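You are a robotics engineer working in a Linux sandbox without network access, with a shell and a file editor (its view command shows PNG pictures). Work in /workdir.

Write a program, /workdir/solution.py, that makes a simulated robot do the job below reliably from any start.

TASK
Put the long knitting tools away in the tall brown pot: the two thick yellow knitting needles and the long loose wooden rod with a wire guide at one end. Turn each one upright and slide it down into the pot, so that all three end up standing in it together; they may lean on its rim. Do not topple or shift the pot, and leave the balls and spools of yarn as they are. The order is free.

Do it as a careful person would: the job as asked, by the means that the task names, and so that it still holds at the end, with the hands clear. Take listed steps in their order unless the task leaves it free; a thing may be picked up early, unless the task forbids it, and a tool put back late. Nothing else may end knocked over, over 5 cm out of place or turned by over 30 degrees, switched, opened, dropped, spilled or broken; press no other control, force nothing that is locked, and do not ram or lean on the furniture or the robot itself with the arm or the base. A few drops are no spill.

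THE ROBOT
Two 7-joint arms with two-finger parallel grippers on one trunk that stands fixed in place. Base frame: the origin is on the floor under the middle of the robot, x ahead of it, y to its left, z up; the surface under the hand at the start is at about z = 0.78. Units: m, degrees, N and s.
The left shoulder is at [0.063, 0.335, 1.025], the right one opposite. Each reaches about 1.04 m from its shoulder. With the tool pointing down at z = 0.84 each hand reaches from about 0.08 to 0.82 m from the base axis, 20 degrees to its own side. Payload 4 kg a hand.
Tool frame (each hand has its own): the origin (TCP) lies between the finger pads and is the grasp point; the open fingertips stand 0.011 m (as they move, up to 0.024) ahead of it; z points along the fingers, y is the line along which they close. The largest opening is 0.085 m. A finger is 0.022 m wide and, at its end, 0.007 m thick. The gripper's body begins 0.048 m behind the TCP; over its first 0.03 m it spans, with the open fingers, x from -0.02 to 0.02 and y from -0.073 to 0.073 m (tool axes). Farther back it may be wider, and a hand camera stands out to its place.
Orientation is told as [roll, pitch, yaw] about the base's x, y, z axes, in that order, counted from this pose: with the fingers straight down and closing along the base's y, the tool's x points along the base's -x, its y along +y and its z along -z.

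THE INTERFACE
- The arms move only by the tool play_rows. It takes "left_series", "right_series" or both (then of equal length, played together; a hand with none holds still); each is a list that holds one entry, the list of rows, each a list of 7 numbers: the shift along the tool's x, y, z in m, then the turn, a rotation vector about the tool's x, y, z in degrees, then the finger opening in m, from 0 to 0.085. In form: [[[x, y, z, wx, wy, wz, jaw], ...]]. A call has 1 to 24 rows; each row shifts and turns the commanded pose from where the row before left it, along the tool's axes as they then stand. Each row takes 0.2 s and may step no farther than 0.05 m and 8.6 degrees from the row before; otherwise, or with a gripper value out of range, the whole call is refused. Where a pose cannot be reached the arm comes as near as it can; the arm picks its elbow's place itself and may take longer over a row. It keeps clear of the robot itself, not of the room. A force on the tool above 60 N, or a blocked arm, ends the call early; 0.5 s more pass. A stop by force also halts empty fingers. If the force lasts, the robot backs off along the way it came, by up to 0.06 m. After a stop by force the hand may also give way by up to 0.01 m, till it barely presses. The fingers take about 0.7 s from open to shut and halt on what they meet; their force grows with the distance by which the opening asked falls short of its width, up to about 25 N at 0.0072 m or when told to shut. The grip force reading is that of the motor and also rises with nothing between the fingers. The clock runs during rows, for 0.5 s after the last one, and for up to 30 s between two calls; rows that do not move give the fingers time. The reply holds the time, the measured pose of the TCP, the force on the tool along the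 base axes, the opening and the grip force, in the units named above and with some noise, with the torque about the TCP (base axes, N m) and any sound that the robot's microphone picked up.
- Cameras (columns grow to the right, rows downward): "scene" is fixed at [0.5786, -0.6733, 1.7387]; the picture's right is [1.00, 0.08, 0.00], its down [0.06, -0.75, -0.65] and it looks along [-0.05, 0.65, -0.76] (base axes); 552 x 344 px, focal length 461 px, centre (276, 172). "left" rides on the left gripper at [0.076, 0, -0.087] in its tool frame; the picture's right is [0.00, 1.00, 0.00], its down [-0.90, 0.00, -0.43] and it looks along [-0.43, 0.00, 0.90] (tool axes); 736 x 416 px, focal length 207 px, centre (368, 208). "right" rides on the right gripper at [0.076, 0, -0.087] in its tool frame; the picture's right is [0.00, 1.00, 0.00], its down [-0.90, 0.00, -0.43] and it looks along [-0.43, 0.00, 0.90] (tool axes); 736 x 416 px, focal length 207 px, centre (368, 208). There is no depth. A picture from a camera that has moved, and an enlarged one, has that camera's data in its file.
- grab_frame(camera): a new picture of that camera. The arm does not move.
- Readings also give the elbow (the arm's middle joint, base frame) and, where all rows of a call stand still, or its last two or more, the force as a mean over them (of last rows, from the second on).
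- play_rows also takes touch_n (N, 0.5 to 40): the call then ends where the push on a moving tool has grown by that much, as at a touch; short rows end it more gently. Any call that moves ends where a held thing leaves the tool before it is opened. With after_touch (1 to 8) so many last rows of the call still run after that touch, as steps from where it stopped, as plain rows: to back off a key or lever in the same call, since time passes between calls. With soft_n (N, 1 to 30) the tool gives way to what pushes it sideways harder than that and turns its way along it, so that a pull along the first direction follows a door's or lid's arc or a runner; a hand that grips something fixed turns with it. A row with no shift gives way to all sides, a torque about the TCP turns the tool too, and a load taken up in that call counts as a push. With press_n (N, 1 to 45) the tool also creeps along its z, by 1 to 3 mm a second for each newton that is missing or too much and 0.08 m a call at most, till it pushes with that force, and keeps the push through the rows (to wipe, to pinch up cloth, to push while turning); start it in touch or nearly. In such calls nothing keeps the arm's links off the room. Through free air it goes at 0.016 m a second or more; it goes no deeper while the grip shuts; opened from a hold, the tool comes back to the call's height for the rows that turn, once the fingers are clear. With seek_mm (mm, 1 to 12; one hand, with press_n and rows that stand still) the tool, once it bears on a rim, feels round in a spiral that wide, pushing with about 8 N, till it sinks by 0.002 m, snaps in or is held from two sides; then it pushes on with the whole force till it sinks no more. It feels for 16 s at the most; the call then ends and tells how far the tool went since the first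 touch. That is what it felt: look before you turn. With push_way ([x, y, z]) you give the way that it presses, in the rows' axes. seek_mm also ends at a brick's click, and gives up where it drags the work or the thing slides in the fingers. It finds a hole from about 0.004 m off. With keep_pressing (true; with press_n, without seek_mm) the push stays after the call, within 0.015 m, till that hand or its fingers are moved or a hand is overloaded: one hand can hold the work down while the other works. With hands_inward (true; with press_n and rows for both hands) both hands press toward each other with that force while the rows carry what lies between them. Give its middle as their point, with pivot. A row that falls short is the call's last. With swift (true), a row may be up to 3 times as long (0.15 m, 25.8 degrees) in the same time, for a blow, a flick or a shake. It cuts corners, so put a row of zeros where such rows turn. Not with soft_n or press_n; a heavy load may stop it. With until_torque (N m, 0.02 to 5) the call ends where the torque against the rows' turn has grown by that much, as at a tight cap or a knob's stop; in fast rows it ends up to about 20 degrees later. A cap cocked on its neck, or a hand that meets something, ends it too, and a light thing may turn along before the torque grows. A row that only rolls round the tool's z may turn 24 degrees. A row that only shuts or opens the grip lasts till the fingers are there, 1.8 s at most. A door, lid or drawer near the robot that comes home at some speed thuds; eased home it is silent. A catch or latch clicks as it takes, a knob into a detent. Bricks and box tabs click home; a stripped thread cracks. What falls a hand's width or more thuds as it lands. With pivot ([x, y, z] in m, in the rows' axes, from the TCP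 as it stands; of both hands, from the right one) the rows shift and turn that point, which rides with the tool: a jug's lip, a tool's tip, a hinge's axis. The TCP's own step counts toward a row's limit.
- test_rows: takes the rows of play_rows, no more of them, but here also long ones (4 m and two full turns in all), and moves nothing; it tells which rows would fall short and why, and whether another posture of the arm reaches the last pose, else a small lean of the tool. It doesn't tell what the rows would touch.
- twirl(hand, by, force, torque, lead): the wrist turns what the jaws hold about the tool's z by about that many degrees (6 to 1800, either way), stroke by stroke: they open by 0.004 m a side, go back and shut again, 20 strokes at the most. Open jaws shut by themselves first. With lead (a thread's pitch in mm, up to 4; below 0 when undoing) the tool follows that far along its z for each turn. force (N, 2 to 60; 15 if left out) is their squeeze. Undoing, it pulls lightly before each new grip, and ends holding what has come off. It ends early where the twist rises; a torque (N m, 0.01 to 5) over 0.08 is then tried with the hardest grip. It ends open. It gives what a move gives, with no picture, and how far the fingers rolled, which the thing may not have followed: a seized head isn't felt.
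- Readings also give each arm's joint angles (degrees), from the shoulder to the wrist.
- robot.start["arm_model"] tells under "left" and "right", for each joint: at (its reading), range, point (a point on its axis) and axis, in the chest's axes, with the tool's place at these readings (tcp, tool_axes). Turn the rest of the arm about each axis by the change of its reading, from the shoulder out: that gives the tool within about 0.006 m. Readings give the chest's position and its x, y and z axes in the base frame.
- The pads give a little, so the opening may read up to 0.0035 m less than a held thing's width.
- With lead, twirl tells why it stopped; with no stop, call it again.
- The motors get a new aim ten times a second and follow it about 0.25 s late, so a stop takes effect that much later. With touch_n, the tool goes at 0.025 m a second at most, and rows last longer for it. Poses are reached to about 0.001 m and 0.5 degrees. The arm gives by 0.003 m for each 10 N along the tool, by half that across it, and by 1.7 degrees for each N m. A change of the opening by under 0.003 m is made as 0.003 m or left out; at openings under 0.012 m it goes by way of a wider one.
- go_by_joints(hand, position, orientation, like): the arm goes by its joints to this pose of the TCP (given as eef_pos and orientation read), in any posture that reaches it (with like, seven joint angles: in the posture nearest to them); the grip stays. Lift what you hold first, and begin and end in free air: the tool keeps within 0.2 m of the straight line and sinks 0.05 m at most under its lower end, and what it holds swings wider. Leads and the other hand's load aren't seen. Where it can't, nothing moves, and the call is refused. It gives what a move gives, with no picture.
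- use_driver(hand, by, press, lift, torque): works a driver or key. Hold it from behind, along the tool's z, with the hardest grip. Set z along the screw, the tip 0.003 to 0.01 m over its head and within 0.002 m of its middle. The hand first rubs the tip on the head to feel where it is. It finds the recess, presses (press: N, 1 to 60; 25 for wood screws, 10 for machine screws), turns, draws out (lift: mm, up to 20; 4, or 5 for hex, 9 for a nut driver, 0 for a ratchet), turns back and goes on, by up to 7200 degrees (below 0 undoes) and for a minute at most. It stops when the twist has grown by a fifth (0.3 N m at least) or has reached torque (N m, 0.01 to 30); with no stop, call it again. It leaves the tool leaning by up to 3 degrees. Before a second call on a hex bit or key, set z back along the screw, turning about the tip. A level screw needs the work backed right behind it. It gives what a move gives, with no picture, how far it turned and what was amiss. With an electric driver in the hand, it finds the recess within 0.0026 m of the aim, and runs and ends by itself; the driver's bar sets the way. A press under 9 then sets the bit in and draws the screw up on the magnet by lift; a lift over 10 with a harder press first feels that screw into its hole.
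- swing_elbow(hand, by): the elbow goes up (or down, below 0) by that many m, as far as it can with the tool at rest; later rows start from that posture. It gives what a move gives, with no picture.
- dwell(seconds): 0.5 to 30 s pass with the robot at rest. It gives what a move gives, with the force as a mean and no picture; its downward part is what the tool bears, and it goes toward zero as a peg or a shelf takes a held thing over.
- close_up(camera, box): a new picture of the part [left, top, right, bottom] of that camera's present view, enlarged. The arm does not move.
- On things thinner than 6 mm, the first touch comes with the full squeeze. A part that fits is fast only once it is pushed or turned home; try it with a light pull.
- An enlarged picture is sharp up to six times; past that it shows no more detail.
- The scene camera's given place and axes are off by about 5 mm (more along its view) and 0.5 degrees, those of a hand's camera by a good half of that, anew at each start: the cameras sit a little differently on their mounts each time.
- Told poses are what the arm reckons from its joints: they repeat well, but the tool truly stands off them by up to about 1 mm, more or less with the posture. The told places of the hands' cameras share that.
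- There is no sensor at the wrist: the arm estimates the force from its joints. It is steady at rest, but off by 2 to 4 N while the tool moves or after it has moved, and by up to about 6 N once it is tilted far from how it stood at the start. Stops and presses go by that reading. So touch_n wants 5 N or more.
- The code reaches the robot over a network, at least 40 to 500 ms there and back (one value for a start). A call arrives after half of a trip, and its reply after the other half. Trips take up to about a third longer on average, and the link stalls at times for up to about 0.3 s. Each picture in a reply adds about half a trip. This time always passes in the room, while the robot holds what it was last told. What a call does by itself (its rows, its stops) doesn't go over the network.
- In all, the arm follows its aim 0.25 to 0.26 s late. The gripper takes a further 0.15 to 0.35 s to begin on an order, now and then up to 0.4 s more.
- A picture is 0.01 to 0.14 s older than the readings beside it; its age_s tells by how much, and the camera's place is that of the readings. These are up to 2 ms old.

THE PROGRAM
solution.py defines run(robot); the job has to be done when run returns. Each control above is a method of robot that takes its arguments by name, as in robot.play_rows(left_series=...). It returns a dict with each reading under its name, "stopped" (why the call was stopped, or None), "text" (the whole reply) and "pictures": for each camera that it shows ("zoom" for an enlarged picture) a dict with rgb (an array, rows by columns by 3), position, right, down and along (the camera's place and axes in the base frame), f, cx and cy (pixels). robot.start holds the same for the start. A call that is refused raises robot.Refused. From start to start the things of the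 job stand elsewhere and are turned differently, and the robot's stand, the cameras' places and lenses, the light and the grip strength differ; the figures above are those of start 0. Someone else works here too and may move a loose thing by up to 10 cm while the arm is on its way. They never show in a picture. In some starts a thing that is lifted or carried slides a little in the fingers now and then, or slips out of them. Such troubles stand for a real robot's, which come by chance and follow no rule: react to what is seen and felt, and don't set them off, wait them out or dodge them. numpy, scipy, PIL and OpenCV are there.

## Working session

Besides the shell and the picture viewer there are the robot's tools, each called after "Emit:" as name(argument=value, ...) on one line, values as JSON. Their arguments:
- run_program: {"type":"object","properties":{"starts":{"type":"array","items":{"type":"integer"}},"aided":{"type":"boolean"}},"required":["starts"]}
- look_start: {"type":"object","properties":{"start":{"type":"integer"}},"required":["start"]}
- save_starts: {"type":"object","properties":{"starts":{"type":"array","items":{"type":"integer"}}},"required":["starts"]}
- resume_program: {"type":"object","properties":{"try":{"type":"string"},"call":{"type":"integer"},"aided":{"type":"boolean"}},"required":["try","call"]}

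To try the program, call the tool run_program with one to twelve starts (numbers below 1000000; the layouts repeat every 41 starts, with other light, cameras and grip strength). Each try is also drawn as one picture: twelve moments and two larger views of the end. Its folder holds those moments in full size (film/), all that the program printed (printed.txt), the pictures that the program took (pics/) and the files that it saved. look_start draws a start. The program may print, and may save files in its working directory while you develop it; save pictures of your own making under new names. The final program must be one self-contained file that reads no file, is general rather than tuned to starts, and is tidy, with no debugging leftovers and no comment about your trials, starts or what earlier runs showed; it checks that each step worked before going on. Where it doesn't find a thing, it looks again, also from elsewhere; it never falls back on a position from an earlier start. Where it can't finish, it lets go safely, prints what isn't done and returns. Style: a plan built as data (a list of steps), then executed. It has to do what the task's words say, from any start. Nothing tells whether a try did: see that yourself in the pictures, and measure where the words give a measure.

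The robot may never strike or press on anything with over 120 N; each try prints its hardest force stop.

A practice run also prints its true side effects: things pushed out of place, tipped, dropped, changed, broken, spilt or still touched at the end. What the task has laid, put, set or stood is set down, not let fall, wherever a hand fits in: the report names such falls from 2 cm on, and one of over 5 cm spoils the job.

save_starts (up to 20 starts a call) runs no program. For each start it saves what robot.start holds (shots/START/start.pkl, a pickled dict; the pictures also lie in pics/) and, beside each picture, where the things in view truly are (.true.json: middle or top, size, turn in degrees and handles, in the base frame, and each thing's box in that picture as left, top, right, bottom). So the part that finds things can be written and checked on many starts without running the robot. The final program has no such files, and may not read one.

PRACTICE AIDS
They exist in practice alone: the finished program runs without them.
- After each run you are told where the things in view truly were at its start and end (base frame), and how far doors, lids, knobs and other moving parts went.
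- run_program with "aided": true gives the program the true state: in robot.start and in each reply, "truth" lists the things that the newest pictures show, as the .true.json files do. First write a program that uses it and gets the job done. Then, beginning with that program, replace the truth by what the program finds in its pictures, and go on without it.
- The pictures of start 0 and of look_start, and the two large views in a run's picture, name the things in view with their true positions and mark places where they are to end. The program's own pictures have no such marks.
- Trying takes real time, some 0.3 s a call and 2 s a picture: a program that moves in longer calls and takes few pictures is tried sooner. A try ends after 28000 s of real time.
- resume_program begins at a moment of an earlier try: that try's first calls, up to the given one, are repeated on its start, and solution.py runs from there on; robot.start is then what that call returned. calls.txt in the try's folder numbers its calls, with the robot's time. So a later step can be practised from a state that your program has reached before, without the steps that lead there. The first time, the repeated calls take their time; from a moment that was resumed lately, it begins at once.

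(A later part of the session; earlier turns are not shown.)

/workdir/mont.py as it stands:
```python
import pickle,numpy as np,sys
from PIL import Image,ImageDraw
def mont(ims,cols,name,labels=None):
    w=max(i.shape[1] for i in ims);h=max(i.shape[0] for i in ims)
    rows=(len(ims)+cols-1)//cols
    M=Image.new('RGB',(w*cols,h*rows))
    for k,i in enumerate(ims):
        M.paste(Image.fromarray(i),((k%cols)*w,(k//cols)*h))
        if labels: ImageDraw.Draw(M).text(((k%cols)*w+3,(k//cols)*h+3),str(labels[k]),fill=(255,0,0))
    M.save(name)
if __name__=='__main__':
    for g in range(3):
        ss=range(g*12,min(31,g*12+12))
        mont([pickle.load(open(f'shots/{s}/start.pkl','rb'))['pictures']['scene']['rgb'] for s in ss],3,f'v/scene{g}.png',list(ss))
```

```bash
cd /workdir && cat src/f_body.py src/g_plan.py
```

```text
# ---------------------------------------------------------------- moving and looking

class Body:
    """The robot, with what it knows of its own state and of the things around it."""

    def __init__(self, robot):
        self.robot, self.now = robot, robot.start
        self.arms = {hand: Arm(robot.start, hand) for hand in HANDS}
        self.jaw = {hand: OPEN for hand in HANDS}
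        self.load = {hand: None for hand in HANDS}
        self.calibration = Calibration()
        self.pot, self.standing, self.reserved = None, [], {hand: [] for hand in HANDS}

    def pose(self, hand):
        turned = Rotation.from_euler("xyz", self.now[hand + "_orientation"], degrees=True).as_matrix()
        return np.array(self.now[hand + "_eef_pos"]), turned @ TOOL_AT_REST

    def joints(self, hand):
        return np.array(self.now[hand + "_joint angles"])

    def width(self, hand):
        return self.now[hand + "_width"]

    def tool_spheres(self, hand):
        spheres, load = hand_spheres(self.width(hand)), self.load[hand]
        return spheres if load is None else np.vstack([spheres, load.spheres(0.012)])

    def arm_spheres(self, hand, tool_spheres):
        arm = self.arms[hand]
        links = arm.spheres(self.joints(hand), tool_spheres)[0, :arm.UPPER + arm.FORE]
        column = [(*(arm.shoulder - drop * UP), 0.058) for drop in (0.07, 0.14, 0.21)]
        return np.vstack([links, column, carried(tool_spheres, *self.pose(hand))])

    def pot_spheres(self):
        wall = (POT_OUTER + POT_INNER) / 2 * heading(np.arange(0, 360, 6))
        return np.array([(*(self.pot + spot + z * UP), 0.002) for spot in wall
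                         for z in between([TABLE], [POT_RIM - 0.002], 0.006)[:, 0]])

    def obstacles(self, hand, floor=CLUTTER, other_arm=True):
        """All that this hand's arm has to keep away from."""
        parts = [[(0.0, 0.0, z, 0.05) for z in np.arange(TABLE, 1.9, 0.03)]]
        if other_arm:
            parts += [self.arm_spheres(other(hand), self.tool_spheres(other(hand))) + (0, 0, 0, 0.02),
                      *self.reserved[other(hand)]]
        if self.pot is not None:
            parts += [self.pot_spheres()] + [stick.spheres(0.004) for stick in self.standing]
        return Obstacles(np.vstack(parts), floor if self.pot is not None else POT_RIM + 0.1)

    def _took(self, hand, reply):
        """Takes in a reply and checks that a held tool is still there."""
        self.now = reply
        load = self.load[hand]
        if load is not None and self.width(hand) < load.kind.radius:
            self.load[hand] = None
            raise Setback(f"the {load.kind.name} slipped out of the {hand} hand")
        return reply["stopped"]

    def play(self, hand, poses, **options):
        """Leads the tool through poses by rows; returns why it was stopped, if it was."""
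        trail = [self.pose(hand), *poses]
        rows = [[*(r0.T @ (p1 - p0)), *Rotation.from_matrix(r0.T @ r1).as_rotvec(degrees=True), self.jaw[hand]]
                for (p0, r0), (p1, r1) in zip(trail, trail[1:])]
        for first in range(0, len(rows), 24):
            series = {hand + "_series": [np.array(rows[first:first + 24]).tolist()]}
            stopped = self._took(hand, self.robot.play_rows(**series, **options))
            if stopped:
                return stopped
        return None

    def move(self, hand, position, axes, step=0.03):
        """A straight move that has to arrive."""
        stopped = self.play(hand, poses_between(self.pose(hand), (position, axes), step))
        if stopped or norm(self.pose(hand)[0] - position) > 0.008:
            raise Setback(f"the {hand} hand did not arrive ({stopped or 'it fell short'})")

    def feel(self, hand, position, axes, step):
        """A straight move that ends at a touch; returns the distance that is left."""
        self.play(hand, poses_between(self.pose(hand), (position, axes), step), touch_n=6)
        return norm(self.pose(hand)[0] - position)

    def grip(self, hand, opening):
        self.jaw[hand] = opening
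        self.play(hand, [self.pose(hand)] * 2)

    def gap_function(self, hand):
        arm, around, tool = self.arms[hand], self.obstacles(hand), self.tool_spheres(hand)
        return lambda q: around.arm_gap(arm, q, tool)

    def travel(self, hand, goals):
        """Goes through free air to the first of these postures that has a clear way; returns its index."""
        arm, gap_of = self.arms[hand], self.gap_function(hand)
        for index, goal in enumerate(goals[:6]):
            way = joint_way(arm, self.joints(hand), goal, gap_of)
            if way is not None:
                for a, b in zip([self.joints(hand), *way], way):
                    pieces = np.linspace(a, b, int(np.abs(b - a).max() / 50) + 2)
                    for begin, end in zip(pieces, pieces[1:]):
                        self._piece(hand, begin, end, gap_of)
                return index
        raise Setback(f"no clear way for the {hand} arm")

    def _piece(self, hand, begin, end, gap_of):
        arm = self.arms[hand]
        positions, axes, _, _ = arm.forward(between(begin, end, 2.5))
        with warnings.catch_warnings(action="ignore"):
            orientation = Rotation.from_matrix(axes[-1] @ TOOL_AT_REST).as_euler("xyz", degrees=True)
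        try:
            stopped = self._took(hand, self.robot.go_by_joints(
                hand=hand, position=positions[-1].tolist(), orientation=orientation.tolist(), like=end.tolist()))
        except self.robot.Refused:
            print("REFUSED", hand, begin, end)  # DEV
            marks = [self.pose(hand), *zip(positions[1:], axes[1:])]
            poses = [pose for a, b in zip(marks, marks[1:]) for pose in poses_between(a, b)]
            trail, smooth = arm.follow(self.joints(hand), poses)
            if not smooth[0] or gap_of(trail[0]).min() < min(0.015, gap_of(trail[0, 0])[0] - 0.004):
                raise Setback(f"the {hand} arm found no way") from None
            stopped = self.play(hand, poses)
        if stopped:
            raise Setback(f"the {hand} arm was stopped ({stopped})")

    def view_of(self, picture, hand):
        body = np.vstack([self.arm_spheres(h, hand_spheres(self.width(h))) for h in HANDS])
        view = View(picture, hand, self.calibration.mounts[hand], body)
        RECORD(view, body)  # DEV
        return view

    def picture(self, hand):
        return self.view_of(self.robot.grab_frame(camera=hand)["pictures"][hand], hand)

    def pictures_in_a_row(self, hand, way):
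        """Three pictures, from the present place and from either side of it; the middle one is taken last."""
        position, axes = self.pose(hand)
        views = []
        for side in (-1, 1, 0):
            self.move(hand, position + side * STEREO * way, axes, step=0.045)
            self.play(hand, [self.pose(hand)])
            views.append(self.picture(hand))
        return [views[0], views[2], views[1]]

    def aim(self, hand, eyes, targets, costs=0.0, room=0.035):
        """Takes the hand's camera to the handiest of these places from which it sees the target points."""
        arm, now = self.arms[hand], self.joints(hand)
        eyes, centre = np.reshape(eyes, (-1, 3)), np.mean(targets, 0)
        own = hand_spheres(self.width(hand))
        others = self.arm_spheres(other(hand), hand_spheres(self.width(other(hand))))
        poses, fees = [], []
        for eye, cost in zip(eyes, np.broadcast_to(costs, len(eyes))):
            rays = unit(targets - eye)
            hidden = np.mean(range_to_spheres(eye, rays, others) < norm(targets - eye))
            for roll in range(0, 360, 45):
                lens = frame(centre - eye, UP + 0.01 * heading(0)) @ turn(UP, roll) @ turn((0, 1, 0), -10)
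                axes = lens @ turn((0, 1, 0), CAMERA_PITCH)
                local = rays @ lens
                shown = ((np.abs(local[:, 0]) < 0.95 * local[:, 2]) & (np.abs(local[:, 1]) < 1.6 * local[:, 2])
                         & np.isinf(range_to_spheres(CAMERA_PLACE, rays @ axes, own)))
                poses.append((eye - axes @ CAMERA_PLACE, axes))
                fees.append(cost + 5 * (1 - shown.mean() + hidden))
        index, q = arm.postures(*map(np.array, zip(*poses)), now)
        gap = self.gap_function(hand)(q) if len(q) else np.zeros(0)
        usable = gap > room
        if not usable.any():
            raise Setback(f"no place for the {hand} camera")
        index, q, gap = index[usable], q[usable], gap[usable]
        cost = np.array(fees)[index] + arm.strain(q) + norm(q - now) / 200 - 8 * gap
        self.travel(hand, q[np.argsort(cost)][::2])
        self._took(hand, self.robot.dwell(seconds=0.5))


def other(hand):
    return HANDS[hand == "left"]


# ---------------------------------------------------------------- choosing grasps and ways into the pot

@dataclass
class Grasp:
    hand: str
    stick: Stick
    position: np.ndarray
    axes: np.ndarray
    above: np.ndarray  # where the approach begins
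    postures: np.ndarray  # for that place
    low: bool  # the fingertips come down to the surface

    @property
    def near(self):
        return self.position - 0.06 * self.axes[:, 2]


def held_as(kind, tilt, side, hold, depth):
    """A tool in the hand's frame. The hand tilts towards its foot, with the camera on that side or the other."""
    axis = -np.array([side * np.cos(np.radians(tilt)), 0, np.sin(np.radians(tilt))])
    top = depth * UP + hold * axis
    return Stick(kind, top - kind.length * axis, top)


def stood(load, axes, foot, towards):
    """The poses, least turned from the given axes, that put the load's foot at a place and point it at another."""
    now, wanted = axes @ load.axis, unit(towards - foot)
    swing = np.cross(now, wanted)
    turns = Rotation.from_rotvec(unit(swing) * np.arctan2(norm(swing), wanted @ now)[..., None]).as_matrix()
    return foot - turns @ axes @ load.foot, turns @ axes


def withdrawn(load, position, axes, distance):
    """The hand's place after backing away from a tool that it has let go."""
    return position - distance * axes @ frame(load.axis, UP)[:, 0]


def upright_ways(body, hand, load):
    """Postures that hold the load upright over the pot and can lower it, as trails of postures with their costs."""
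    arm = body.arms[hand]
    axes = frame(UP, heading(np.arange(0, 360, 15))) @ frame(load.axis, UP).T
    hover = body.pot + (POT_RIM + HOVER) * UP - axes @ load.foot
    index, q = arm.postures(hover, axes, body.joints(hand))
    if not len(q):
        return np.zeros((0, 1, 7)), np.zeros(0)
    hover, axes = hover[index], axes[index]
    bottom = hover - (POT_RIM + HOVER - POT_FLOOR) * UP
    places = [*np.linspace(hover, bottom, 7)[1:], *(withdrawn(load, bottom, axes, d) for d in (0.04, 0.08))]
    trails, smooth = arm.follow(q, [(place, axes) for place in places])
    gap = body.obstacles(hand, TABLE + 0.05, other_arm=False).arm_gap(arm, trails, hand_spheres(0.04)).min(1)
    usable = smooth & (gap > 0.012)
    return trails[usable], (arm.strain(trails).max(1) + 30 * np.clip(0.04 - gap, 0, None))[usable]


def grasp_options(stick, around, floor):
    """Hand poses on a lying tool that keep the fingers off what is around it, with their costs."""
    kind, ways = stick.kind, [stick] if stick.kind.guide else [stick, stick.reversed()]
    choices = np.array(list(itertools.product(range(len(ways)), (0, 12, 25, 35, 45), (1, -1), (0, -18, 18, -36, 36),
                                              kind.holds, (0.008, 0.013, FINGERTIP - 0.002 - kind.radius / 2))))
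    positions, axes = [], []
    for way, tilt, side, roll, hold, depth in choices:
        lying, load = ways[int(way)], held_as(kind, tilt, side, hold, depth)
        axes.append(frame(lying.axis, turn(lying.axis, roll) @ -UP) @ frame(load.axis, UP).T)
        positions.append(lying.top - axes[-1] @ load.top)
    positions, axes, tool = np.array(positions), np.array(axes), hand_spheres(kind.opening)
    final = carried(tool, positions, axes)
    height = (final[..., 2] - final[..., 3]).min(1) - floor
    choices, positions, axes, height = (part[height > -0.0005] for part in (choices, positions, axes, height))
    gap = np.min([around.gaps(carried(tool, positions - back * axes[..., 2], axes)).min(1)
                  for back in (0, 0.015, 0.035, 0.06)], 0)
    way, _, side, roll, hold, depth = choices.T
    costs = (1.5 * way - 0.1 * side + np.abs(roll) / 120 + 3 * np.abs(hold - np.median(kind.holds)) + 50 * depth
             + 80 * np.clip(0.016 - gap, 0, None) + 80 * np.clip(0.009 - height, 0, None))
    return tuple(part[gap > 0.003] for part in (choices, positions, axes, height, costs)), ways


def best_grasp(body, hands, stick, things, failed):
    """The handiest grasp on a lying tool from which it can also be stood in the pot; `things` are spheres."""
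    kind, lowest = stick.kind, min(stick.foot[2], stick.top[2]) - stick.kind.radius
    floor = lowest if lowest < TABLE + 0.02 else TABLE + 0.01
    things = np.vstack([*things, body.pot_spheres(), *(standing.spheres() for standing in body.standing)])
    (choices, positions, axes, height, costs), ways = grasp_options(stick, Obstacles(things, 0.0, 0.02), floor)
    tool, found = hand_spheres(OPEN), []
    above = positions - 0.14 * axes[..., 2]
    placed_tool = carried(tool, above, axes)
    sunk = CLUTTER + 0.04 + STEREO * np.abs(axes[:, 2, 1]) - (placed_tool[..., 2] - placed_tool[..., 3]).min(1, initial=9)
    above = above + np.clip(sunk, 0, None)[:, None] * UP
    for hand, (tilt, side) in itertools.product(hands, np.unique(choices[:, 1:3], axis=0)):
        ahead = upright_ways(body, hand, held_as(kind, tilt, side, np.median(kind.holds), 0.013))[1].min(initial=np.inf)
        fees = costs + ahead + sum(1.0 * (norm(positions - bad.position) < 0.025) for bad in failed if bad.hand == hand)
        group = np.flatnonzero((choices[:, 1] == tilt) & (choices[:, 2] == side) & np.isfinite(fees))
        group = np.concatenate([part[np.argsort(fees[part])[:10]] for part in (group[choices[group, 0] == w] for w in (0, 1))])
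        arm = body.arms[hand]
        index, q = arm.postures(above[group], axes[group], body.joints(hand)) if len(group) else ([], [])
        if not len(q):
            continue
        index = group[index]
        start, end, turned = above[index], positions[index], axes[index]
        places = [start + s * STEREO * turned[..., 1] for s in (-1, 0, 1, 0)]
        places += [*np.linspace(start, end - 0.06 * turned[..., 2], 4)[1:], end, *(end + z * UP for z in (0.06, 0.12, 0.18))]
        trails, smooth = arm.follow(q, [(place, turned) for place in places])
        around = body.obstacles(hand, TABLE - 0.05, other_arm=False)
        gap = around.arm_gap(arm, trails, tool).min(1)
        total = (fees[index] + arm.strain(trails).max(1) + norm(q - body.joints(hand)) / 300
                 + 30 * np.clip(0.04 - gap, 0, None))
        found += [(total[i], hand, index[i], q[i]) for i in np.flatnonzero(smooth & (gap > 0.015))]
    if not found:
        return None
    found.sort(key=lambda option: option[0])
    total, hand, best, _ = found[0]
    LOG("grasp", hand, choices[best], "cost", round(total, 2), "own", round(costs[best], 2), "height", height[best], found[0][3])  # DEV
    postures = np.array([q for _, h, i, q in found if (h, i) == (hand, best)])
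    return Grasp(hand, ways[int(choices[best, 0])], positions[best], axes[best], above[best], postures, height[best] < 0.003)


def way_in(body, hand, leave_room):
    """Where the held tool's foot is to stand, where it is to pass the mouth, and where it is to lean: from the pot's axis."""
    arm, load, (_, axes) = body.arms[hand], body.load[hand], body.pose(hand)
    kind, forward = load.kind, unit(level(axes[:, 2]))
    spots = sheet((0, 0, 0), heading(0), heading(90), 0.03, 0.03, 0.004).reshape(-1, 3)
    spots = spots[norm(spots) < POT_INNER - kind.knob - 0.008]
    feet, mouths = np.repeat(spots, len(spots), 0) + POT_FLOOR * UP, np.tile(spots, (len(spots), 1)) + POT_RIM * UP
    lines = body.pot + np.linspace(feet, feet + 2.2 * (mouths - feet), 40)
    room = np.min([POT_INNER - norm(level(feet)), POT_INNER - 0.006 - norm(level(mouths)),
                   *(stick.distance(lines).min(0) - stick.kind.radius for stick in body.standing)], 0) - kind.knob
    merit = np.minimum(room, 0.014) - 0.08 * norm(level(mouths)) - 0.1 * leave_room * feet @ forward
    cells = np.round(np.hstack([feet, mouths]) / 0.012)[np.argsort(-merit)]
    chosen = np.argsort(-merit)[np.sort(np.unique(cells, axis=0, return_index=True)[1])[:40]]

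    ring = (POT_INNER - kind.radius - 0.007) * heading(np.arange(0, 360, 20)) + POT_RIM * UP
    line, rest, share = np.array(list(itertools.product(chosen, range(len(ring)), (1, 2)))).T
    feet, mouths, room, merit = feet[line], mouths[line], room[line], merit[line]
    rests = mouths + (ring[rest] - mouths) / share[:, None]
    rises = [feet + s * (mouths - feet) for s in (1.1, 0.9, 0.7, 0.5, 0.3, 0.15, 0.0)]
    poses = [stood(load, axes, body.pot + foot, body.pot + foot + mouths - feet) for foot in rises]
    poses += [stood(load, axes, body.pot + feet, body.pot + mouths + s * (rests - mouths)) for s in (0.35, 0.7, 1.0)]
    load_gap = np.full(len(feet), 0.01)
    if body.standing:
        sticks = Obstacles(np.vstack([stick.spheres(0.003) for stick in body.standing]), 0.0, 0.01)
        load_gap = np.min([sticks.gaps(carried(load.spheres(0.012), *pose)).min(1) for pose in poses[4:]], 0)
    lean = level(rests - feet)
    merit = merit + load_gap + 0.08 * norm(lean) + 0.008 * leave_room * np.minimum(unit(lean) @ forward, 0.75)
    poses += [(withdrawn(load, *poses[-1], d), poses[-1][1]) for d in (0.03, 0.06, 0.09)]

    best = np.argsort(-merit)[:300]
    trails, smooth = arm.follow(np.tile(body.joints(hand), (len(best), 1)), [(p[best], r[best]) for p, r in poses])
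    gap = body.obstacles(hand, TABLE + 0.03, other_arm=False).arm_gap(arm, trails[:, 3:], hand_spheres(kind.opening)).min(1)
    total = merit[best] + 0.6 * np.minimum(gap, 0.022) - 0.003 * arm.strain(trails).max(1)
    total[~smooth | (gap < 0.004) | (room[best] < 0.001)] = -np.inf
    if np.isinf(total.max()):
        return None
    pick = best[np.argmax(total)]
    LOG("way in", feet[pick], mouths[pick], rests[pick], "room", room[pick], load_gap[pick], gap[np.argmax(total)])  # DEV
    return feet[pick], mouths[pick], rests[pick]
```

```bash
cd /workdir && cat src/h_job.py src/z_dev.py off.py sv.py t11.py
```

```text
# ---------------------------------------------------------------- the job

class Job:
    """The steps of the work. Each checks its outcome and raises Setback if that is not as it should be."""
    WANTED = {NEEDLE: 2, ROD: 1}

    def __init__(self, robot):
        self.body = Body(robot)
        self.lying, self.failed, self.surveys = [], [], 0
        self.grasp = self.entry = None

    def missing(self):
        """The kinds of the tools that do not stand in the pot, in the order of the work."""
        standing = [stick.kind for stick in self.body.standing]
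        return [kind for kind, count in self.WANTED.items() for _ in range(count - standing.count(kind))]

    @property
    def hand(self):
        return self.grasp.hand

    def held(self):
        return self.body.load[self.hand].moved(*self.body.pose(self.hand))

    def hold(self, stick):
        self.body.load[self.hand] = stick.seen_from(*self.body.pose(self.hand))

    # ---- looking

    def learn_from(self, views):
        if len(self.body.calibration.known) < 16:
            for view in views:
                self.body.calibration.add(view)
            self.body.calibration.solve()

    def locate_pot(self, views):
        body = self.body
        pot = find_pot(views) if body.pot is None else find_pot(views, body.pot, 0.2)
        pot = find_pot(views) if pot is None else pot
        if pot is None:
            raise Setback("the pot was not found")
        if body.pot is not None:
            body.standing = [stick.moved(pot - body.pot) for stick in body.standing]
        body.pot = pot
        for view in views:
            view.pot = pot
        LOG("pot", pot)  # DEV

    def locate_standing(self, views, counts, others=()):
        body, found = self.body, []
        for kind, count in counts.items():
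            hints = [stick for stick in body.standing if stick.kind is kind]
            found += find_standing(views, body.pot, kind, count, [*others, *found], hints) if count else []
        LOG("standing", *(SHOW(stick) for stick in found))  # DEV
        return found

    def survey(self):
        """Looks over the bench with both hands, from other places each time."""
        body, views = self.body, []
        if not self.surveys:
            views = [body.view_of(body.robot.start["pictures"][hand], hand) for hand in HANDS]
            body.pot = find_pot(views)
        jitter = 0.05 * min(self.surveys, 1) * heading(137 * self.surveys)
        self.surveys += 1
        for hand, side in zip(HANDS, (1, -1)):
            for eye, middle in (((0.72, 0.2, 1.2), (0.82, 0, 0.8)), ((0.48, 0.28, 1.28), (0.45, -0.03, 0.85))):
                eyes = np.multiply(eye, (1, side, 1)) + jitter + np.outer((0, 0.06, 0.12), (0, side, 0.7))
                area = sheet(np.multiply(middle, (1, side, 1)), heading(0), heading(90), 0.22, 0.22, 0.109)
                with contextlib.suppress(Setback):
                    body.aim(hand, eyes, area.reshape(-1, 3), (0, 0.3, 0.6))
                views.append(body.picture(hand))
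        self.learn_from(views)
        self.locate_pot(views)
        if self.grasp is not None:
            self.count_standing()
        self.lying = []
        for kind in self.WANTED:
            wanted = self.missing().count(kind)
            found = find_lying(views, kind, wanted, self.lying + body.standing) if wanted else []
            self.lying += [footed(views, stick)[0] for stick in found]
        LOG("lying", *(SHOW(stick) for stick in self.lying))  # DEV

    def view_pot(self, hand, height, across=None):
        """Brings a camera to the pot's side and takes three pictures of the pot and of what is over it."""
        body = self.body
        sides = heading(np.arange(0, 360, 20) + 7 * self.surveys)
        eyes = body.pot + np.vstack([r * sides + z * UP for r, z in ((0.25, 1.17), (0.31, 1.22))])
        costs = np.repeat((0, 0.3), len(sides)) + (0 if across is None else np.tile((sides @ across) ** 2, 2))
        targets = [body.pot + z * UP + r * spoke for spoke in heading(np.arange(0, 360, 90))
                   for z, r in ((POT_RIM, 0.06), (POT_RIM + 0.1, 0.08), (POT_RIM + height, 0.05))]
        body.aim(hand, eyes, np.array(targets), costs, room=STEREO + 0.015)
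        views = body.pictures_in_a_row(hand, unit(np.cross(UP, body.pot - body.pose(hand)[0])))
        self.locate_pot(views)
        return views

    def count_standing(self):
        hand = min(HANDS, key=lambda h: -abs(self.body.arms[h].shoulder[1] - self.body.pot[1]))
        self.body.standing = self.locate_standing(self.view_pot(hand, 0.2), self.WANTED)

    def park(self, hand):
        """Takes a hand out to its own side."""
        now = self.body.joints(hand)
        goal = np.array([*PARKED, np.clip(now[6], -140, 140)])
        if np.abs(goal - now).max() > 8:
            self.body.travel(hand, [goal])

    # ---- taking a tool

    def choose(self, kind):
        """Picks a lying tool with nothing on top of it, and a hand for it."""
        def burden(stick):
            points = np.vstack([between(o.foot, o.top, 0.005) for o in self.lying if o is not stick] or [np.zeros((1, 3))])
            return np.sum((stick.distance(points - 0.008 * UP) < 0.016) & (stick.distance(points - 0.008 * UP) < stick.distance(points + 0.008 * UP)))

        sticks = [stick for stick in self.lying if stick.kind is kind]
        if not sticks:
            raise Setback(f"a {kind.name} was not found")
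        stick = min(sticks, key=lambda s: s.middle[2] * -100 + burden(s))
        self.plan_grasp(HANDS, stick, [])
        self.park(other(self.hand))

    def plan_grasp(self, hands, stick, things):
        self.target = stick
        things = [*things, *(lying.spheres(0.004) for lying in self.lying if lying is not stick)]
        grasp = best_grasp(self.body, hands, stick, things, self.failed)
        if grasp is None:
            raise Setback(f"no grasp on the {stick.kind.name} was found")
        self.grasp = grasp

    def look_closely(self):
        """Measures the chosen tool and what lies around it, and settles the grasp."""
        body = self.body
        for _ in range(3):
            old, kind = self.target, self.target.kind
            body.travel(self.hand, self.grasp.postures)
            views = body.pictures_in_a_row(self.hand, self.grasp.axes[:, 1])
            self.learn_from(views[::2])
            for view in views:
                view.pot = body.pot
            alike = [stick for stick in self.lying if stick.kind is kind]
            rest = [stick for stick in self.lying if stick.kind is not kind]
            plane = (old.middle, heading(0), heading(90), 0.33, 0.33)
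            found = find_lying(views, kind, len(alike), rest + body.standing, plane, alike)
            new = self.renew(views, alike, found).get(old)
            LOG("close", *(SHOW(stick) for stick in found))  # DEV
            if new is None:
                raise Setback(f"the {kind.name} is no longer where it was")
            ground = surface_near(views, self.grasp.position, self.lying)
            self.plan_grasp([self.hand], new, [ground[ground[:, 2] > TABLE + 0.022]])
            spot = self.grasp.position
            if views[1].sees(spot + 0.04 * heading(np.arange(0, 360, 60))).mean() > 0.8 and norm(spot - views[1].position) < 0.36:
                return
        raise Setback(f"the {kind.name} could not be seen well")

    def renew(self, views, known, found):
        """Replaces the known tools by the nearest of those found anew."""
        pairs = sorted(itertools.product(known, found), key=lambda pair: pair[0].offset(pair[1]))
        renewed, used = {}, []
        for old, new in pairs:
            if old not in renewed and new not in used and old.offset(new) < 0.16:
                used.append(new)
                turned, sure = footed(views, new)
                renewed[old] = turned if sure > 0.4 or turned.axis @ old.axis > 0 else turned.reversed()
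        self.lying = [renewed.get(stick, stick) for stick in self.lying]
        return renewed

    def take(self):
        body, grasp, hand = self.body, self.grasp, self.hand
        stick, kind = grasp.stick, grasp.stick.kind
        body.travel(hand, grasp.postures)
        body.jaw[hand] = kind.opening
        if body.feel(hand, grasp.near, grasp.axes, 0.02) > 0.005:
            raise Setback(f"the {hand} hand met something on its way to the {kind.name}")
        others = [lying for lying in self.lying if lying is not self.target]
        view = body.picture(hand)
        seen, score = placed([view], fitted([view], stick, others, 0.008), others, 0.12)
        LOG("recheck", round(score, 2), seen.foot - stick.foot, seen.top - stick.top)  # DEV
        if score < kind.least or norm(seen.middle - stick.middle) > 0.025:
            raise Setback(f"the {kind.name} has moved")
        beyond = 0.008 * grasp.low
        left = body.feel(hand, grasp.position - beyond * UP, grasp.axes, 0.004)
        LOG("left", left, body.pose(hand)[0] - grasp.position)  # DEV
        if left > beyond + 0.008:
            raise Setback(f"the {hand} hand met something near the {kind.name}")
        if left > 0.002:
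            body.move(hand, body.pose(hand)[0] + 0.002 * UP, grasp.axes)
        body.grip(hand, 0.0)
        LOG("width", body.width(hand))  # DEV
        if not kind.radius < body.width(hand) < 2 * kind.radius + 0.004:
            raise Setback(f"the fingers did not close on the {kind.name}")
        load = stick.seen_from(*body.pose(hand))
        body.load[hand] = Stick(kind, load.foot * (1, 0, 1), load.top * (1, 0, 1))
        self.lying = others

    def lift(self):
        body, hand = self.body, self.hand
        position, axes = body.pose(hand)
        spheres = carried(body.tool_spheres(hand), position, axes)
        rise = CLUTTER + 0.05 - np.min(spheres[:, 2] - spheres[:, 3])
        body.move(hand, position + 0.03 * UP, axes, step=0.008)
        body.move(hand, position + max(rise, 0.05) * UP, axes, step=0.02)

    # ---- standing it in the pot

    def carry(self):
        """Turns the tool upright and brings it over the pot."""
        body, hand = self.body, self.hand
        trails, costs = upright_ways(body, hand, body.load[hand])
        trails = trails[np.argsort(costs + norm(trails[:, 0] - body.joints(hand)) / 400)]
        trail = trails[body.travel(hand, trails[:, 0])]
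        body.reserved[hand] = list(body.arms[hand].spheres(trail, hand_spheres(0.04)) + (0, 0, 0, 0.02))

    def watch(self):
        """The other hand measures the pot, what stands in it, and how the tool sits in the fingers."""
        body, hand = self.body, self.hand
        for _ in range(3):
            position, axes = body.pose(hand)
            views = self.view_pot(other(hand), 0.3, unit(level(axes[:, 2])))
            seen = find_held(views, self.held(), position, body.standing)
            if seen is None:
                self.surveys += 1
                continue
            LOG("held", SHOW(seen), seen.foot - self.held().foot, seen.top - self.held().top)  # DEV
            self.hold(seen)
            counts = {kind: count - self.missing().count(kind) for kind, count in self.WANTED.items()}
            standing = self.locate_standing(views, counts, [seen])
            if len(standing) == len(body.standing):
                body.standing = standing
            if norm(level(seen.foot - body.pot)) < 0.025 and seen.axis[2] > 0.99 and seen.foot[2] > POT_RIM + 0.015:
                return
            self.carry()
        raise Setback("the tool in the hand could not be measured")

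    def glance(self):
        """One more picture from the watching hand; returns how far the tool's foot has strayed from the pot since."""
        body, expected = self.body, self.held()
        view, before = body.picture(other(self.hand)), expected.foot - body.pot
        self.locate_pot([view])
        slack = frame(expected.axis, body.pose(self.hand)[1][:, 1]) * (0.0005, 0.02, 0.001)
        seen = fitted([view], expected, body.standing, 0.015, slack)
        seen, score = placed([view], seen, body.standing, 0.04)
        LOG("glance", round(score, 2), seen.foot - expected.foot, seen.top - expected.top)  # DEV
        if score < expected.kind.least:
            return np.inf
        self.hold(seen)
        return norm(level(seen.foot - body.pot - before))

    def on_the_way_in(self, height):
        """The hand's pose with the tool on its planned line, the foot at a height."""
        foot, mouth, _ = self.entry
        place = self.body.pot + foot + (mouth - foot) * (height - POT_FLOOR) / (POT_RIM - POT_FLOOR)
        return stood(self.body.load[self.hand], self.body.pose(self.hand)[1], place, place + mouth - foot)

    def lower(self):
        """Slides the tool down to the floor of the pot; if that fails, draws it out and measures anew."""
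        body, hand = self.body, self.hand
        for _ in range(3):
            self.entry = way_in(body, hand, leave_room=len(self.missing()) > 1)
            if self.entry is None:
                break
            if self.slide_down():
                return
            position, axes = body.pose(hand)
            held = self.held()
            body.move(hand, position + held.axis * max(POT_RIM + HOVER - held.foot[2], 0) / held.axis[2], axes, 0.015)
            self.watch()
        raise Setback("no way into the pot was found")

    def slide_down(self):
        body, hand = self.body, self.hand
        body.move(hand, *self.on_the_way_in(POT_RIM + 0.02), step=0.015)
        for height in (POT_RIM - 0.03, POT_FLOOR + 0.03):
            if self.glance() > 0.008:
                return False
            if height > POT_RIM - 0.05:
                body.move(hand, *self.on_the_way_in(POT_RIM + 0.015), step=0.01)
            if body.feel(hand, *self.on_the_way_in(height), 0.01) > 0.005:
                break
        else:
            body.feel(hand, *self.on_the_way_in(POT_FLOOR - 0.02), 0.003)
        LOG("down", self.held().foot - body.pot)  # DEV
        return self.held().foot[2] < POT_FLOOR + 0.03

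    def let_go(self):
        """Leans the tool towards the rim, opens the fingers and backs away."""
        body, hand = self.body, self.hand
        load, foot = body.load[hand], self.held().foot + 0.002 * UP
        aims = np.linspace(self.held().at_height(POT_RIM), body.pot + self.entry[2], 8)
        body.play(hand, list(zip(*stood(load, body.pose(hand)[1], foot, aims))))
        body.standing.append(self.held())
        body.load[hand] = None
        body.grip(hand, load.kind.opening)
        position, axes = body.pose(hand)
        body.move(hand, withdrawn(load, position, axes, 0.09), axes, step=0.01)
        body.reserved[hand] = []

    def confirm(self):
        """Checks that one more tool stands in the pot."""
        body, hand = self.body, other(self.hand)
        views = body.pictures_in_a_row(hand, unit(np.cross(UP, body.pot - body.pose(hand)[0])))
        self.locate_pot(views)
        counts = {kind: count - self.missing().count(kind) for kind, count in self.WANTED.items()}
        standing = self.locate_standing(views, counts)
        if len(standing) < len(body.standing):
            raise Setback("not all that was put in is seen to stand in the pot")
        body.standing = standing
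        body.grip(self.hand, OPEN)

    # ---- after a setback, and at the end

    def make_safe(self):
        """Lays a tool that is still held back where it was taken, and lifts the hands out of the clutter."""
        body = self.body
        body.reserved = {hand: [] for hand in HANDS}
        for hand in HANDS:
            if body.load[hand] is not None:
                self.lay_back()
            position, axes = body.pose(hand)
            if position[2] < CLUTTER + 0.05:
                body.grip(hand, max(body.jaw[hand], NEEDLE.opening))
                body.move(hand, position - 0.05 * axes[:, 2], axes, step=0.01)
                body.move(hand, level(body.pose(hand)[0]) + (CLUTTER + 0.1) * UP, axes)
            if body.jaw[hand] < OPEN:
                body.grip(hand, OPEN)

    def lay_back(self):
        body, grasp, hand = self.body, self.grasp, self.hand
        arm, load = body.arms[hand], body.load[hand]
        position, axes = stood(load, grasp.axes, grasp.stick.foot, grasp.stick.top)
        if body.pose(hand)[0][2] > CLUTTER + 0.05:
            self.park(other(hand))
            _, q = arm.postures(level(position) + (CLUTTER + 0.13) * UP, axes, grasp.postures[0])
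            body.travel(hand, q[np.argsort(arm.strain(q) + norm(q - grasp.postures[0]) / 100)])
        body.feel(hand, position + 0.002 * UP, axes, 0.01)
        body.load[hand] = None

    def clear_hands(self):
        for hand in HANDS:
            self.park(hand)


def plan_for(job):
    """The steps for the tools that do not stand in the pot yet."""
    steps = []
    for kind in job.missing():
        steps += [(job.choose, kind), (job.look_closely,), (job.take,), (job.lift,), (job.carry,),
                  (job.watch,), (job.lower,), (job.let_go,), (job.confirm,)]
    return steps


def run(robot):
    job = Job(robot)
    for _ in range(8):
        try:
            job.make_safe()
            job.survey()
            for step, *arguments in plan_for(job):
                LOG("STEP", step.__name__, job.body.now["clock"])  # DEV
                step(*arguments)
            break
        except (Setback, robot.Refused) as trouble:
            print(f"Setback: {trouble}.")
            job.failed += [job.grasp] * (job.grasp is not None)
    for step in (job.make_safe, job.clear_hands):
        with contextlib.suppress(Setback, robot.Refused):
            step()
    missing = [kind.name for kind in job.missing()]
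    print(f"Not in the pot: {', '.join(missing)}." if missing else "All three tools stand in the pot.")


import pickle as _pickle, time as _time, traceback as _tb
np.set_printoptions(precision=4, suppress=True, linewidth=220)
_D = dict(views=[], t0=_time.process_time(), log=None, job=None)
def LOG(*a):
    if _D['log'] is None: _D['log'] = open('log.txt', 'w')
    print(f"[{len(_D['views'])} cpu {_time.process_time() - _D['t0']:.0f}]", *a, file=_D['log'], flush=True)
def SHOW(s):
    a = s.axis
    return f"<{s.kind.name[:3]} foot {np.round(s.foot, 3)} top {np.round(s.top, 3)} h {np.degrees(np.arctan2(a[1], a[0])):.0f} el {np.degrees(np.arcsin(a[2])):.0f}>"
def RECORD(v, body):
    _D['views'].append(dict(camera=v.camera, body=body, mount=v.mount.copy(), pic=dict(rgb=v.rgb, f=v.f, cx=v.centre[0] + .5, cy=v.centre[1] + .5, position=v.told_position, right=v.told_axes[:, 0], down=v.told_axes[:, 1], along=v.told_axes[:, 2]), now={k: x for k, x in _D['job'].body.now.items() if k != 'pictures'}))
_run, _init, _sinit, _took0 = run, Job.__init__, Setback.__init__, Body._took
def _job_init(self, robot):
    _init(self, robot); _D['job'] = self
    if 'PATCH' in globals(): PATCH(self)
Job.__init__ = _job_init
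def _setback_init(self, *a):
    _sinit(self, *a); LOG('SETBACK', *a)
Setback.__init__ = _setback_init
def _took(self, hand, reply):
    if reply['stopped']: LOG('stopped', hand, reply['clock'], reply['stopped'][:150], reply[hand + '_wrist_force'])
    return _took0(self, hand, reply)
Body._took = _took
def run(robot):
    try: _run(robot)
    except Exception:
        LOG(_tb.format_exc()); raise
    finally:
        LOG('END', _D['job'].body.now['clock'])
        _pickle.dump(dict(views=_D['views'], start={k: x for k, x in robot.start.items() if k != 'pictures'}), open('rec.pkl', 'wb'))
import pickle,glob,time,numpy as np,os
np.set_printoptions(precision=3,suppress=True,linewidth=200)
def core(parts=('a_head','b_geom','c_arm','d_view','e_find','f_body','g_plan','h_job')):
    g={'__name__':'__main__','RECORD':lambda *a:0,'LOG':lambda *a:(print(*a) if os.environ.get('V') else None)}
    for p in parts:
        f=f'/workdir/src/{p}.py'
        if os.path.exists(f): exec(compile(open(f).read(),f,'exec'),g)
    return g
G=core(); globals().update({k:v for k,v in G.items() if not k.startswith('__')})
SETS=sorted(glob.glob('/workdir/runs/00[89]_*/data.pkl'))
def load(f,calib=True,n=7):
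    d=pickle.load(open(f,'rb')); cal=Calibration(); V=[]
    for tag,cam,pic,body,truth in d['views']:
        v=View(pic,cam,cal.mounts[cam],body); v.tag=tag; V.append(v)
    c=f.replace('data.pkl','mount.pkl')
    if calib=='cache' and os.path.exists(c):
        for h,m in pickle.load(open(c,'rb')).items(): cal.mounts[h][:]=m
    elif calib:
        for v in V[:n]: cal.add(v)
        cal.solve(); pickle.dump(cal.mounts,open(c,'wb'))
    pot=np.array([x for x in d['truth'] if 'pot' in x['name']][0]['centre'])
    return V,cal,pot-[.44,-.16,.88]

def truth_sticks(off):
    def mk(kind,c,h,sl):
        a=heading(h)*np.cos(np.radians(sl))+UP*np.sin(np.radians(sl)); c=np.array(c)+off
        f=c+a*(.201 if kind is NEEDLE else .15); return Stick(kind,f,f-a*kind.length)
    return mk(NEEDLE,(.864,.018,.862),46,1.6),mk(NEEDLE,(.837,-.003,.844),34.3,14.8),mk(ROD,(.332,.0765,.787),24.9,0)
def show(s,off=0):
    a=s.axis if s.axis[0]>0 else -s.axis
    return f"{s.middle-off} h={np.degrees(np.arctan2(a[1],a[0])):.1f} sl={np.degrees(np.arcsin(a[2])):.1f}"
class Rb:
    class Refused(Exception): pass
def rec(run):
    d=pickle.load(open(f'/workdir/runs/{run}/rec.pkl','rb')); V=[]
    for r in d['views']:
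        v=View(r['pic'],r['camera'],r['mount'],r['body']); v.now=r['now']; V.append(v)
    for v in V: v.mount=[w.mount for w in V if w.camera==v.camera][-1]
    rb=Rb(); rb.start=d['start']
    return V,rb
from off import *
from mont import mont
import sys
# usage: sv.py out cols run:i,j,k ...
ims=[];lab=[]
for a in sys.argv[3:]:
    run,idx=a.split(':'); d=pickle.load(open(f'/workdir/runs/{run}/rec.pkl','rb'))['views']
    for i in map(int,idx.split(',')): ims.append(d[i]['pic']['rgb']); lab.append(f"{run} {i} {d[i]['camera']} t={d[i]['now']['clock']} {np.round(d[i]['pic']['position'],2)}")
mont(ims,int(sys.argv[2]),'v/'+sys.argv[1]+'.png',lab)
from off import *
import sys
def err(s,t,at):
    p=t.top+at*t.axis   # point near the near end
    d=s.foot+((p-s.foot)@s.axis)*s.axis-p
    n=unit(np.cross(UP,-t.axis))
    return d@n*1000,d[2]*1000
E=[]
for f in SETS:
    V,cal,off=load(f,False); A,B,R=truth_sticks(off)
    for i in range(6): cal.add(V[i])
    t=time.time(); cal.solve(); t=time.time()-t
    a,b=[s.moved(np.array([.002,-.003,.003])) for s in (A,B)]; r=R.moved(np.array([.002,-.003,.003]))
    for k in range(2):
        a=fitted(V[7:10],a,[b]); b=fitted(V[7:10],b,[a])
    r=fitted(V[10:13],r,reach=.01)
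    P=stereo_points(V[10],V[12],[]); P=P[(R.distance(P)<.06)&(R.distance(P)>.02)&(P[:,0]>.27+off[0])]
    E.append([*err(a,A,-.07),*err(r,R,-.05),(np.median(P[:,2])-.78)*1000,*(find_pot(V[:6])-off-[.44,-.16,0])[:2]*1000,*cal.mounts['right'][:3]*1000,*cal.mounts['left'][:3]*1000,*cal.debug[2:].ravel()])
    print(f[17:-9].ljust(8),np.round(E[-1],1),round(t,1))
print(np.round(np.mean(E,0),1),np.round(np.std(E,0),1),sep='\n')
```

```bash
cd /workdir && cp -r src src_bak1 && time python3 t11.py
```

```text
_start0  [ 0.1  4.9  4.2  6.5  2.  -0.1  0.6 -1.4 -1.5  5.4  2.3  0.3  2.4 -0.  -1.1  0.1  0.4] 0.5
_start1  [ 1.1  2.5  1.1  4.6  5.7 -0.3 -1.4  0.2 -0.8  2.2 -0.8 -1.1  0.7 -0.  -0.4 -0.   0.1] 0.5
_start10 [ 3.   3.8  1.6  4.8  6.7 -1.1 -0.8  1.3 -4.7 -2.4 -2.9 -2.1 -3.9 -0.  -0.   0.  -0.6] 0.4
_start16 [ 1.8  4.5  1.3  4.9  4.2 -0.4  0.4 -0.9 -4.1 -0.9  0.5  0.6 -1.6 -0.  -0.7  0.   0.2] 0.5
_start2  [ 2.   1.8  2.3  2.7  4.6  0.6  0.6  1.  -2.4 -8.  -0.9 -3.5 -7.7 -0.  -0.7  0.   0.3] 0.5
_start23 [ 2.5  2.4  2.4  4.6  3.5 -0.2 -0.   0.1 -2.7 -5.8 -1.6 -5.7 -2.2 -0.  -0.3  0.   0. ] 0.4
_start25 [  0.9   2.3   0.3   5.4   4.7  -0.   -1.3   0.9  -0.4 -10.   -2.3  -1.8  -6.9  -0.1   0.1   0.1   0.1] 0.5
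_start3  [-1.6  2.2 -0.5  3.   6.   0.6 -3.  -1.1 -3.7  4.6 -1.4 -0.1 -3.6  0.  -0.4 -0.   0.2] 0.4
_start30 [-0.4  2.6 -1.4  6.3  3.2  1.4 -1.8  1.4 -3.4 -7.2 -1.8 -0.1 -2.2  0.  -0.6  0.   0.2] 0.5
_start6  [-1.3  3.5 -0.8  5.8  6.3  1.3 -2.3 -2.4 -2.9  2.3  1.3 -1.2 -0.6 -0.  -0.6  0.   0.3] 0.4
_start9  [ 2.4  3.   1.8  5.7  4.5 -0.5  0.8  0.7  0.4 -2.4 -3.2 -1.2 -1.8 -0.  -0.1  0.  -0.3] 0.4
[ 1.   3.   1.1  4.9  4.7  0.1 -0.8 -0.  -2.4 -2.  -1.  -1.5 -2.5 -0.  -0.4  0.   0.1]
[1.5 0.9 1.5 1.2 1.4 0.7 1.2 1.2 1.6 5.  1.7 1.8 2.8 0.  0.3 0.  0.3]
real	0m23.282s
user	0m31.733s
sys	0m0.776s
```

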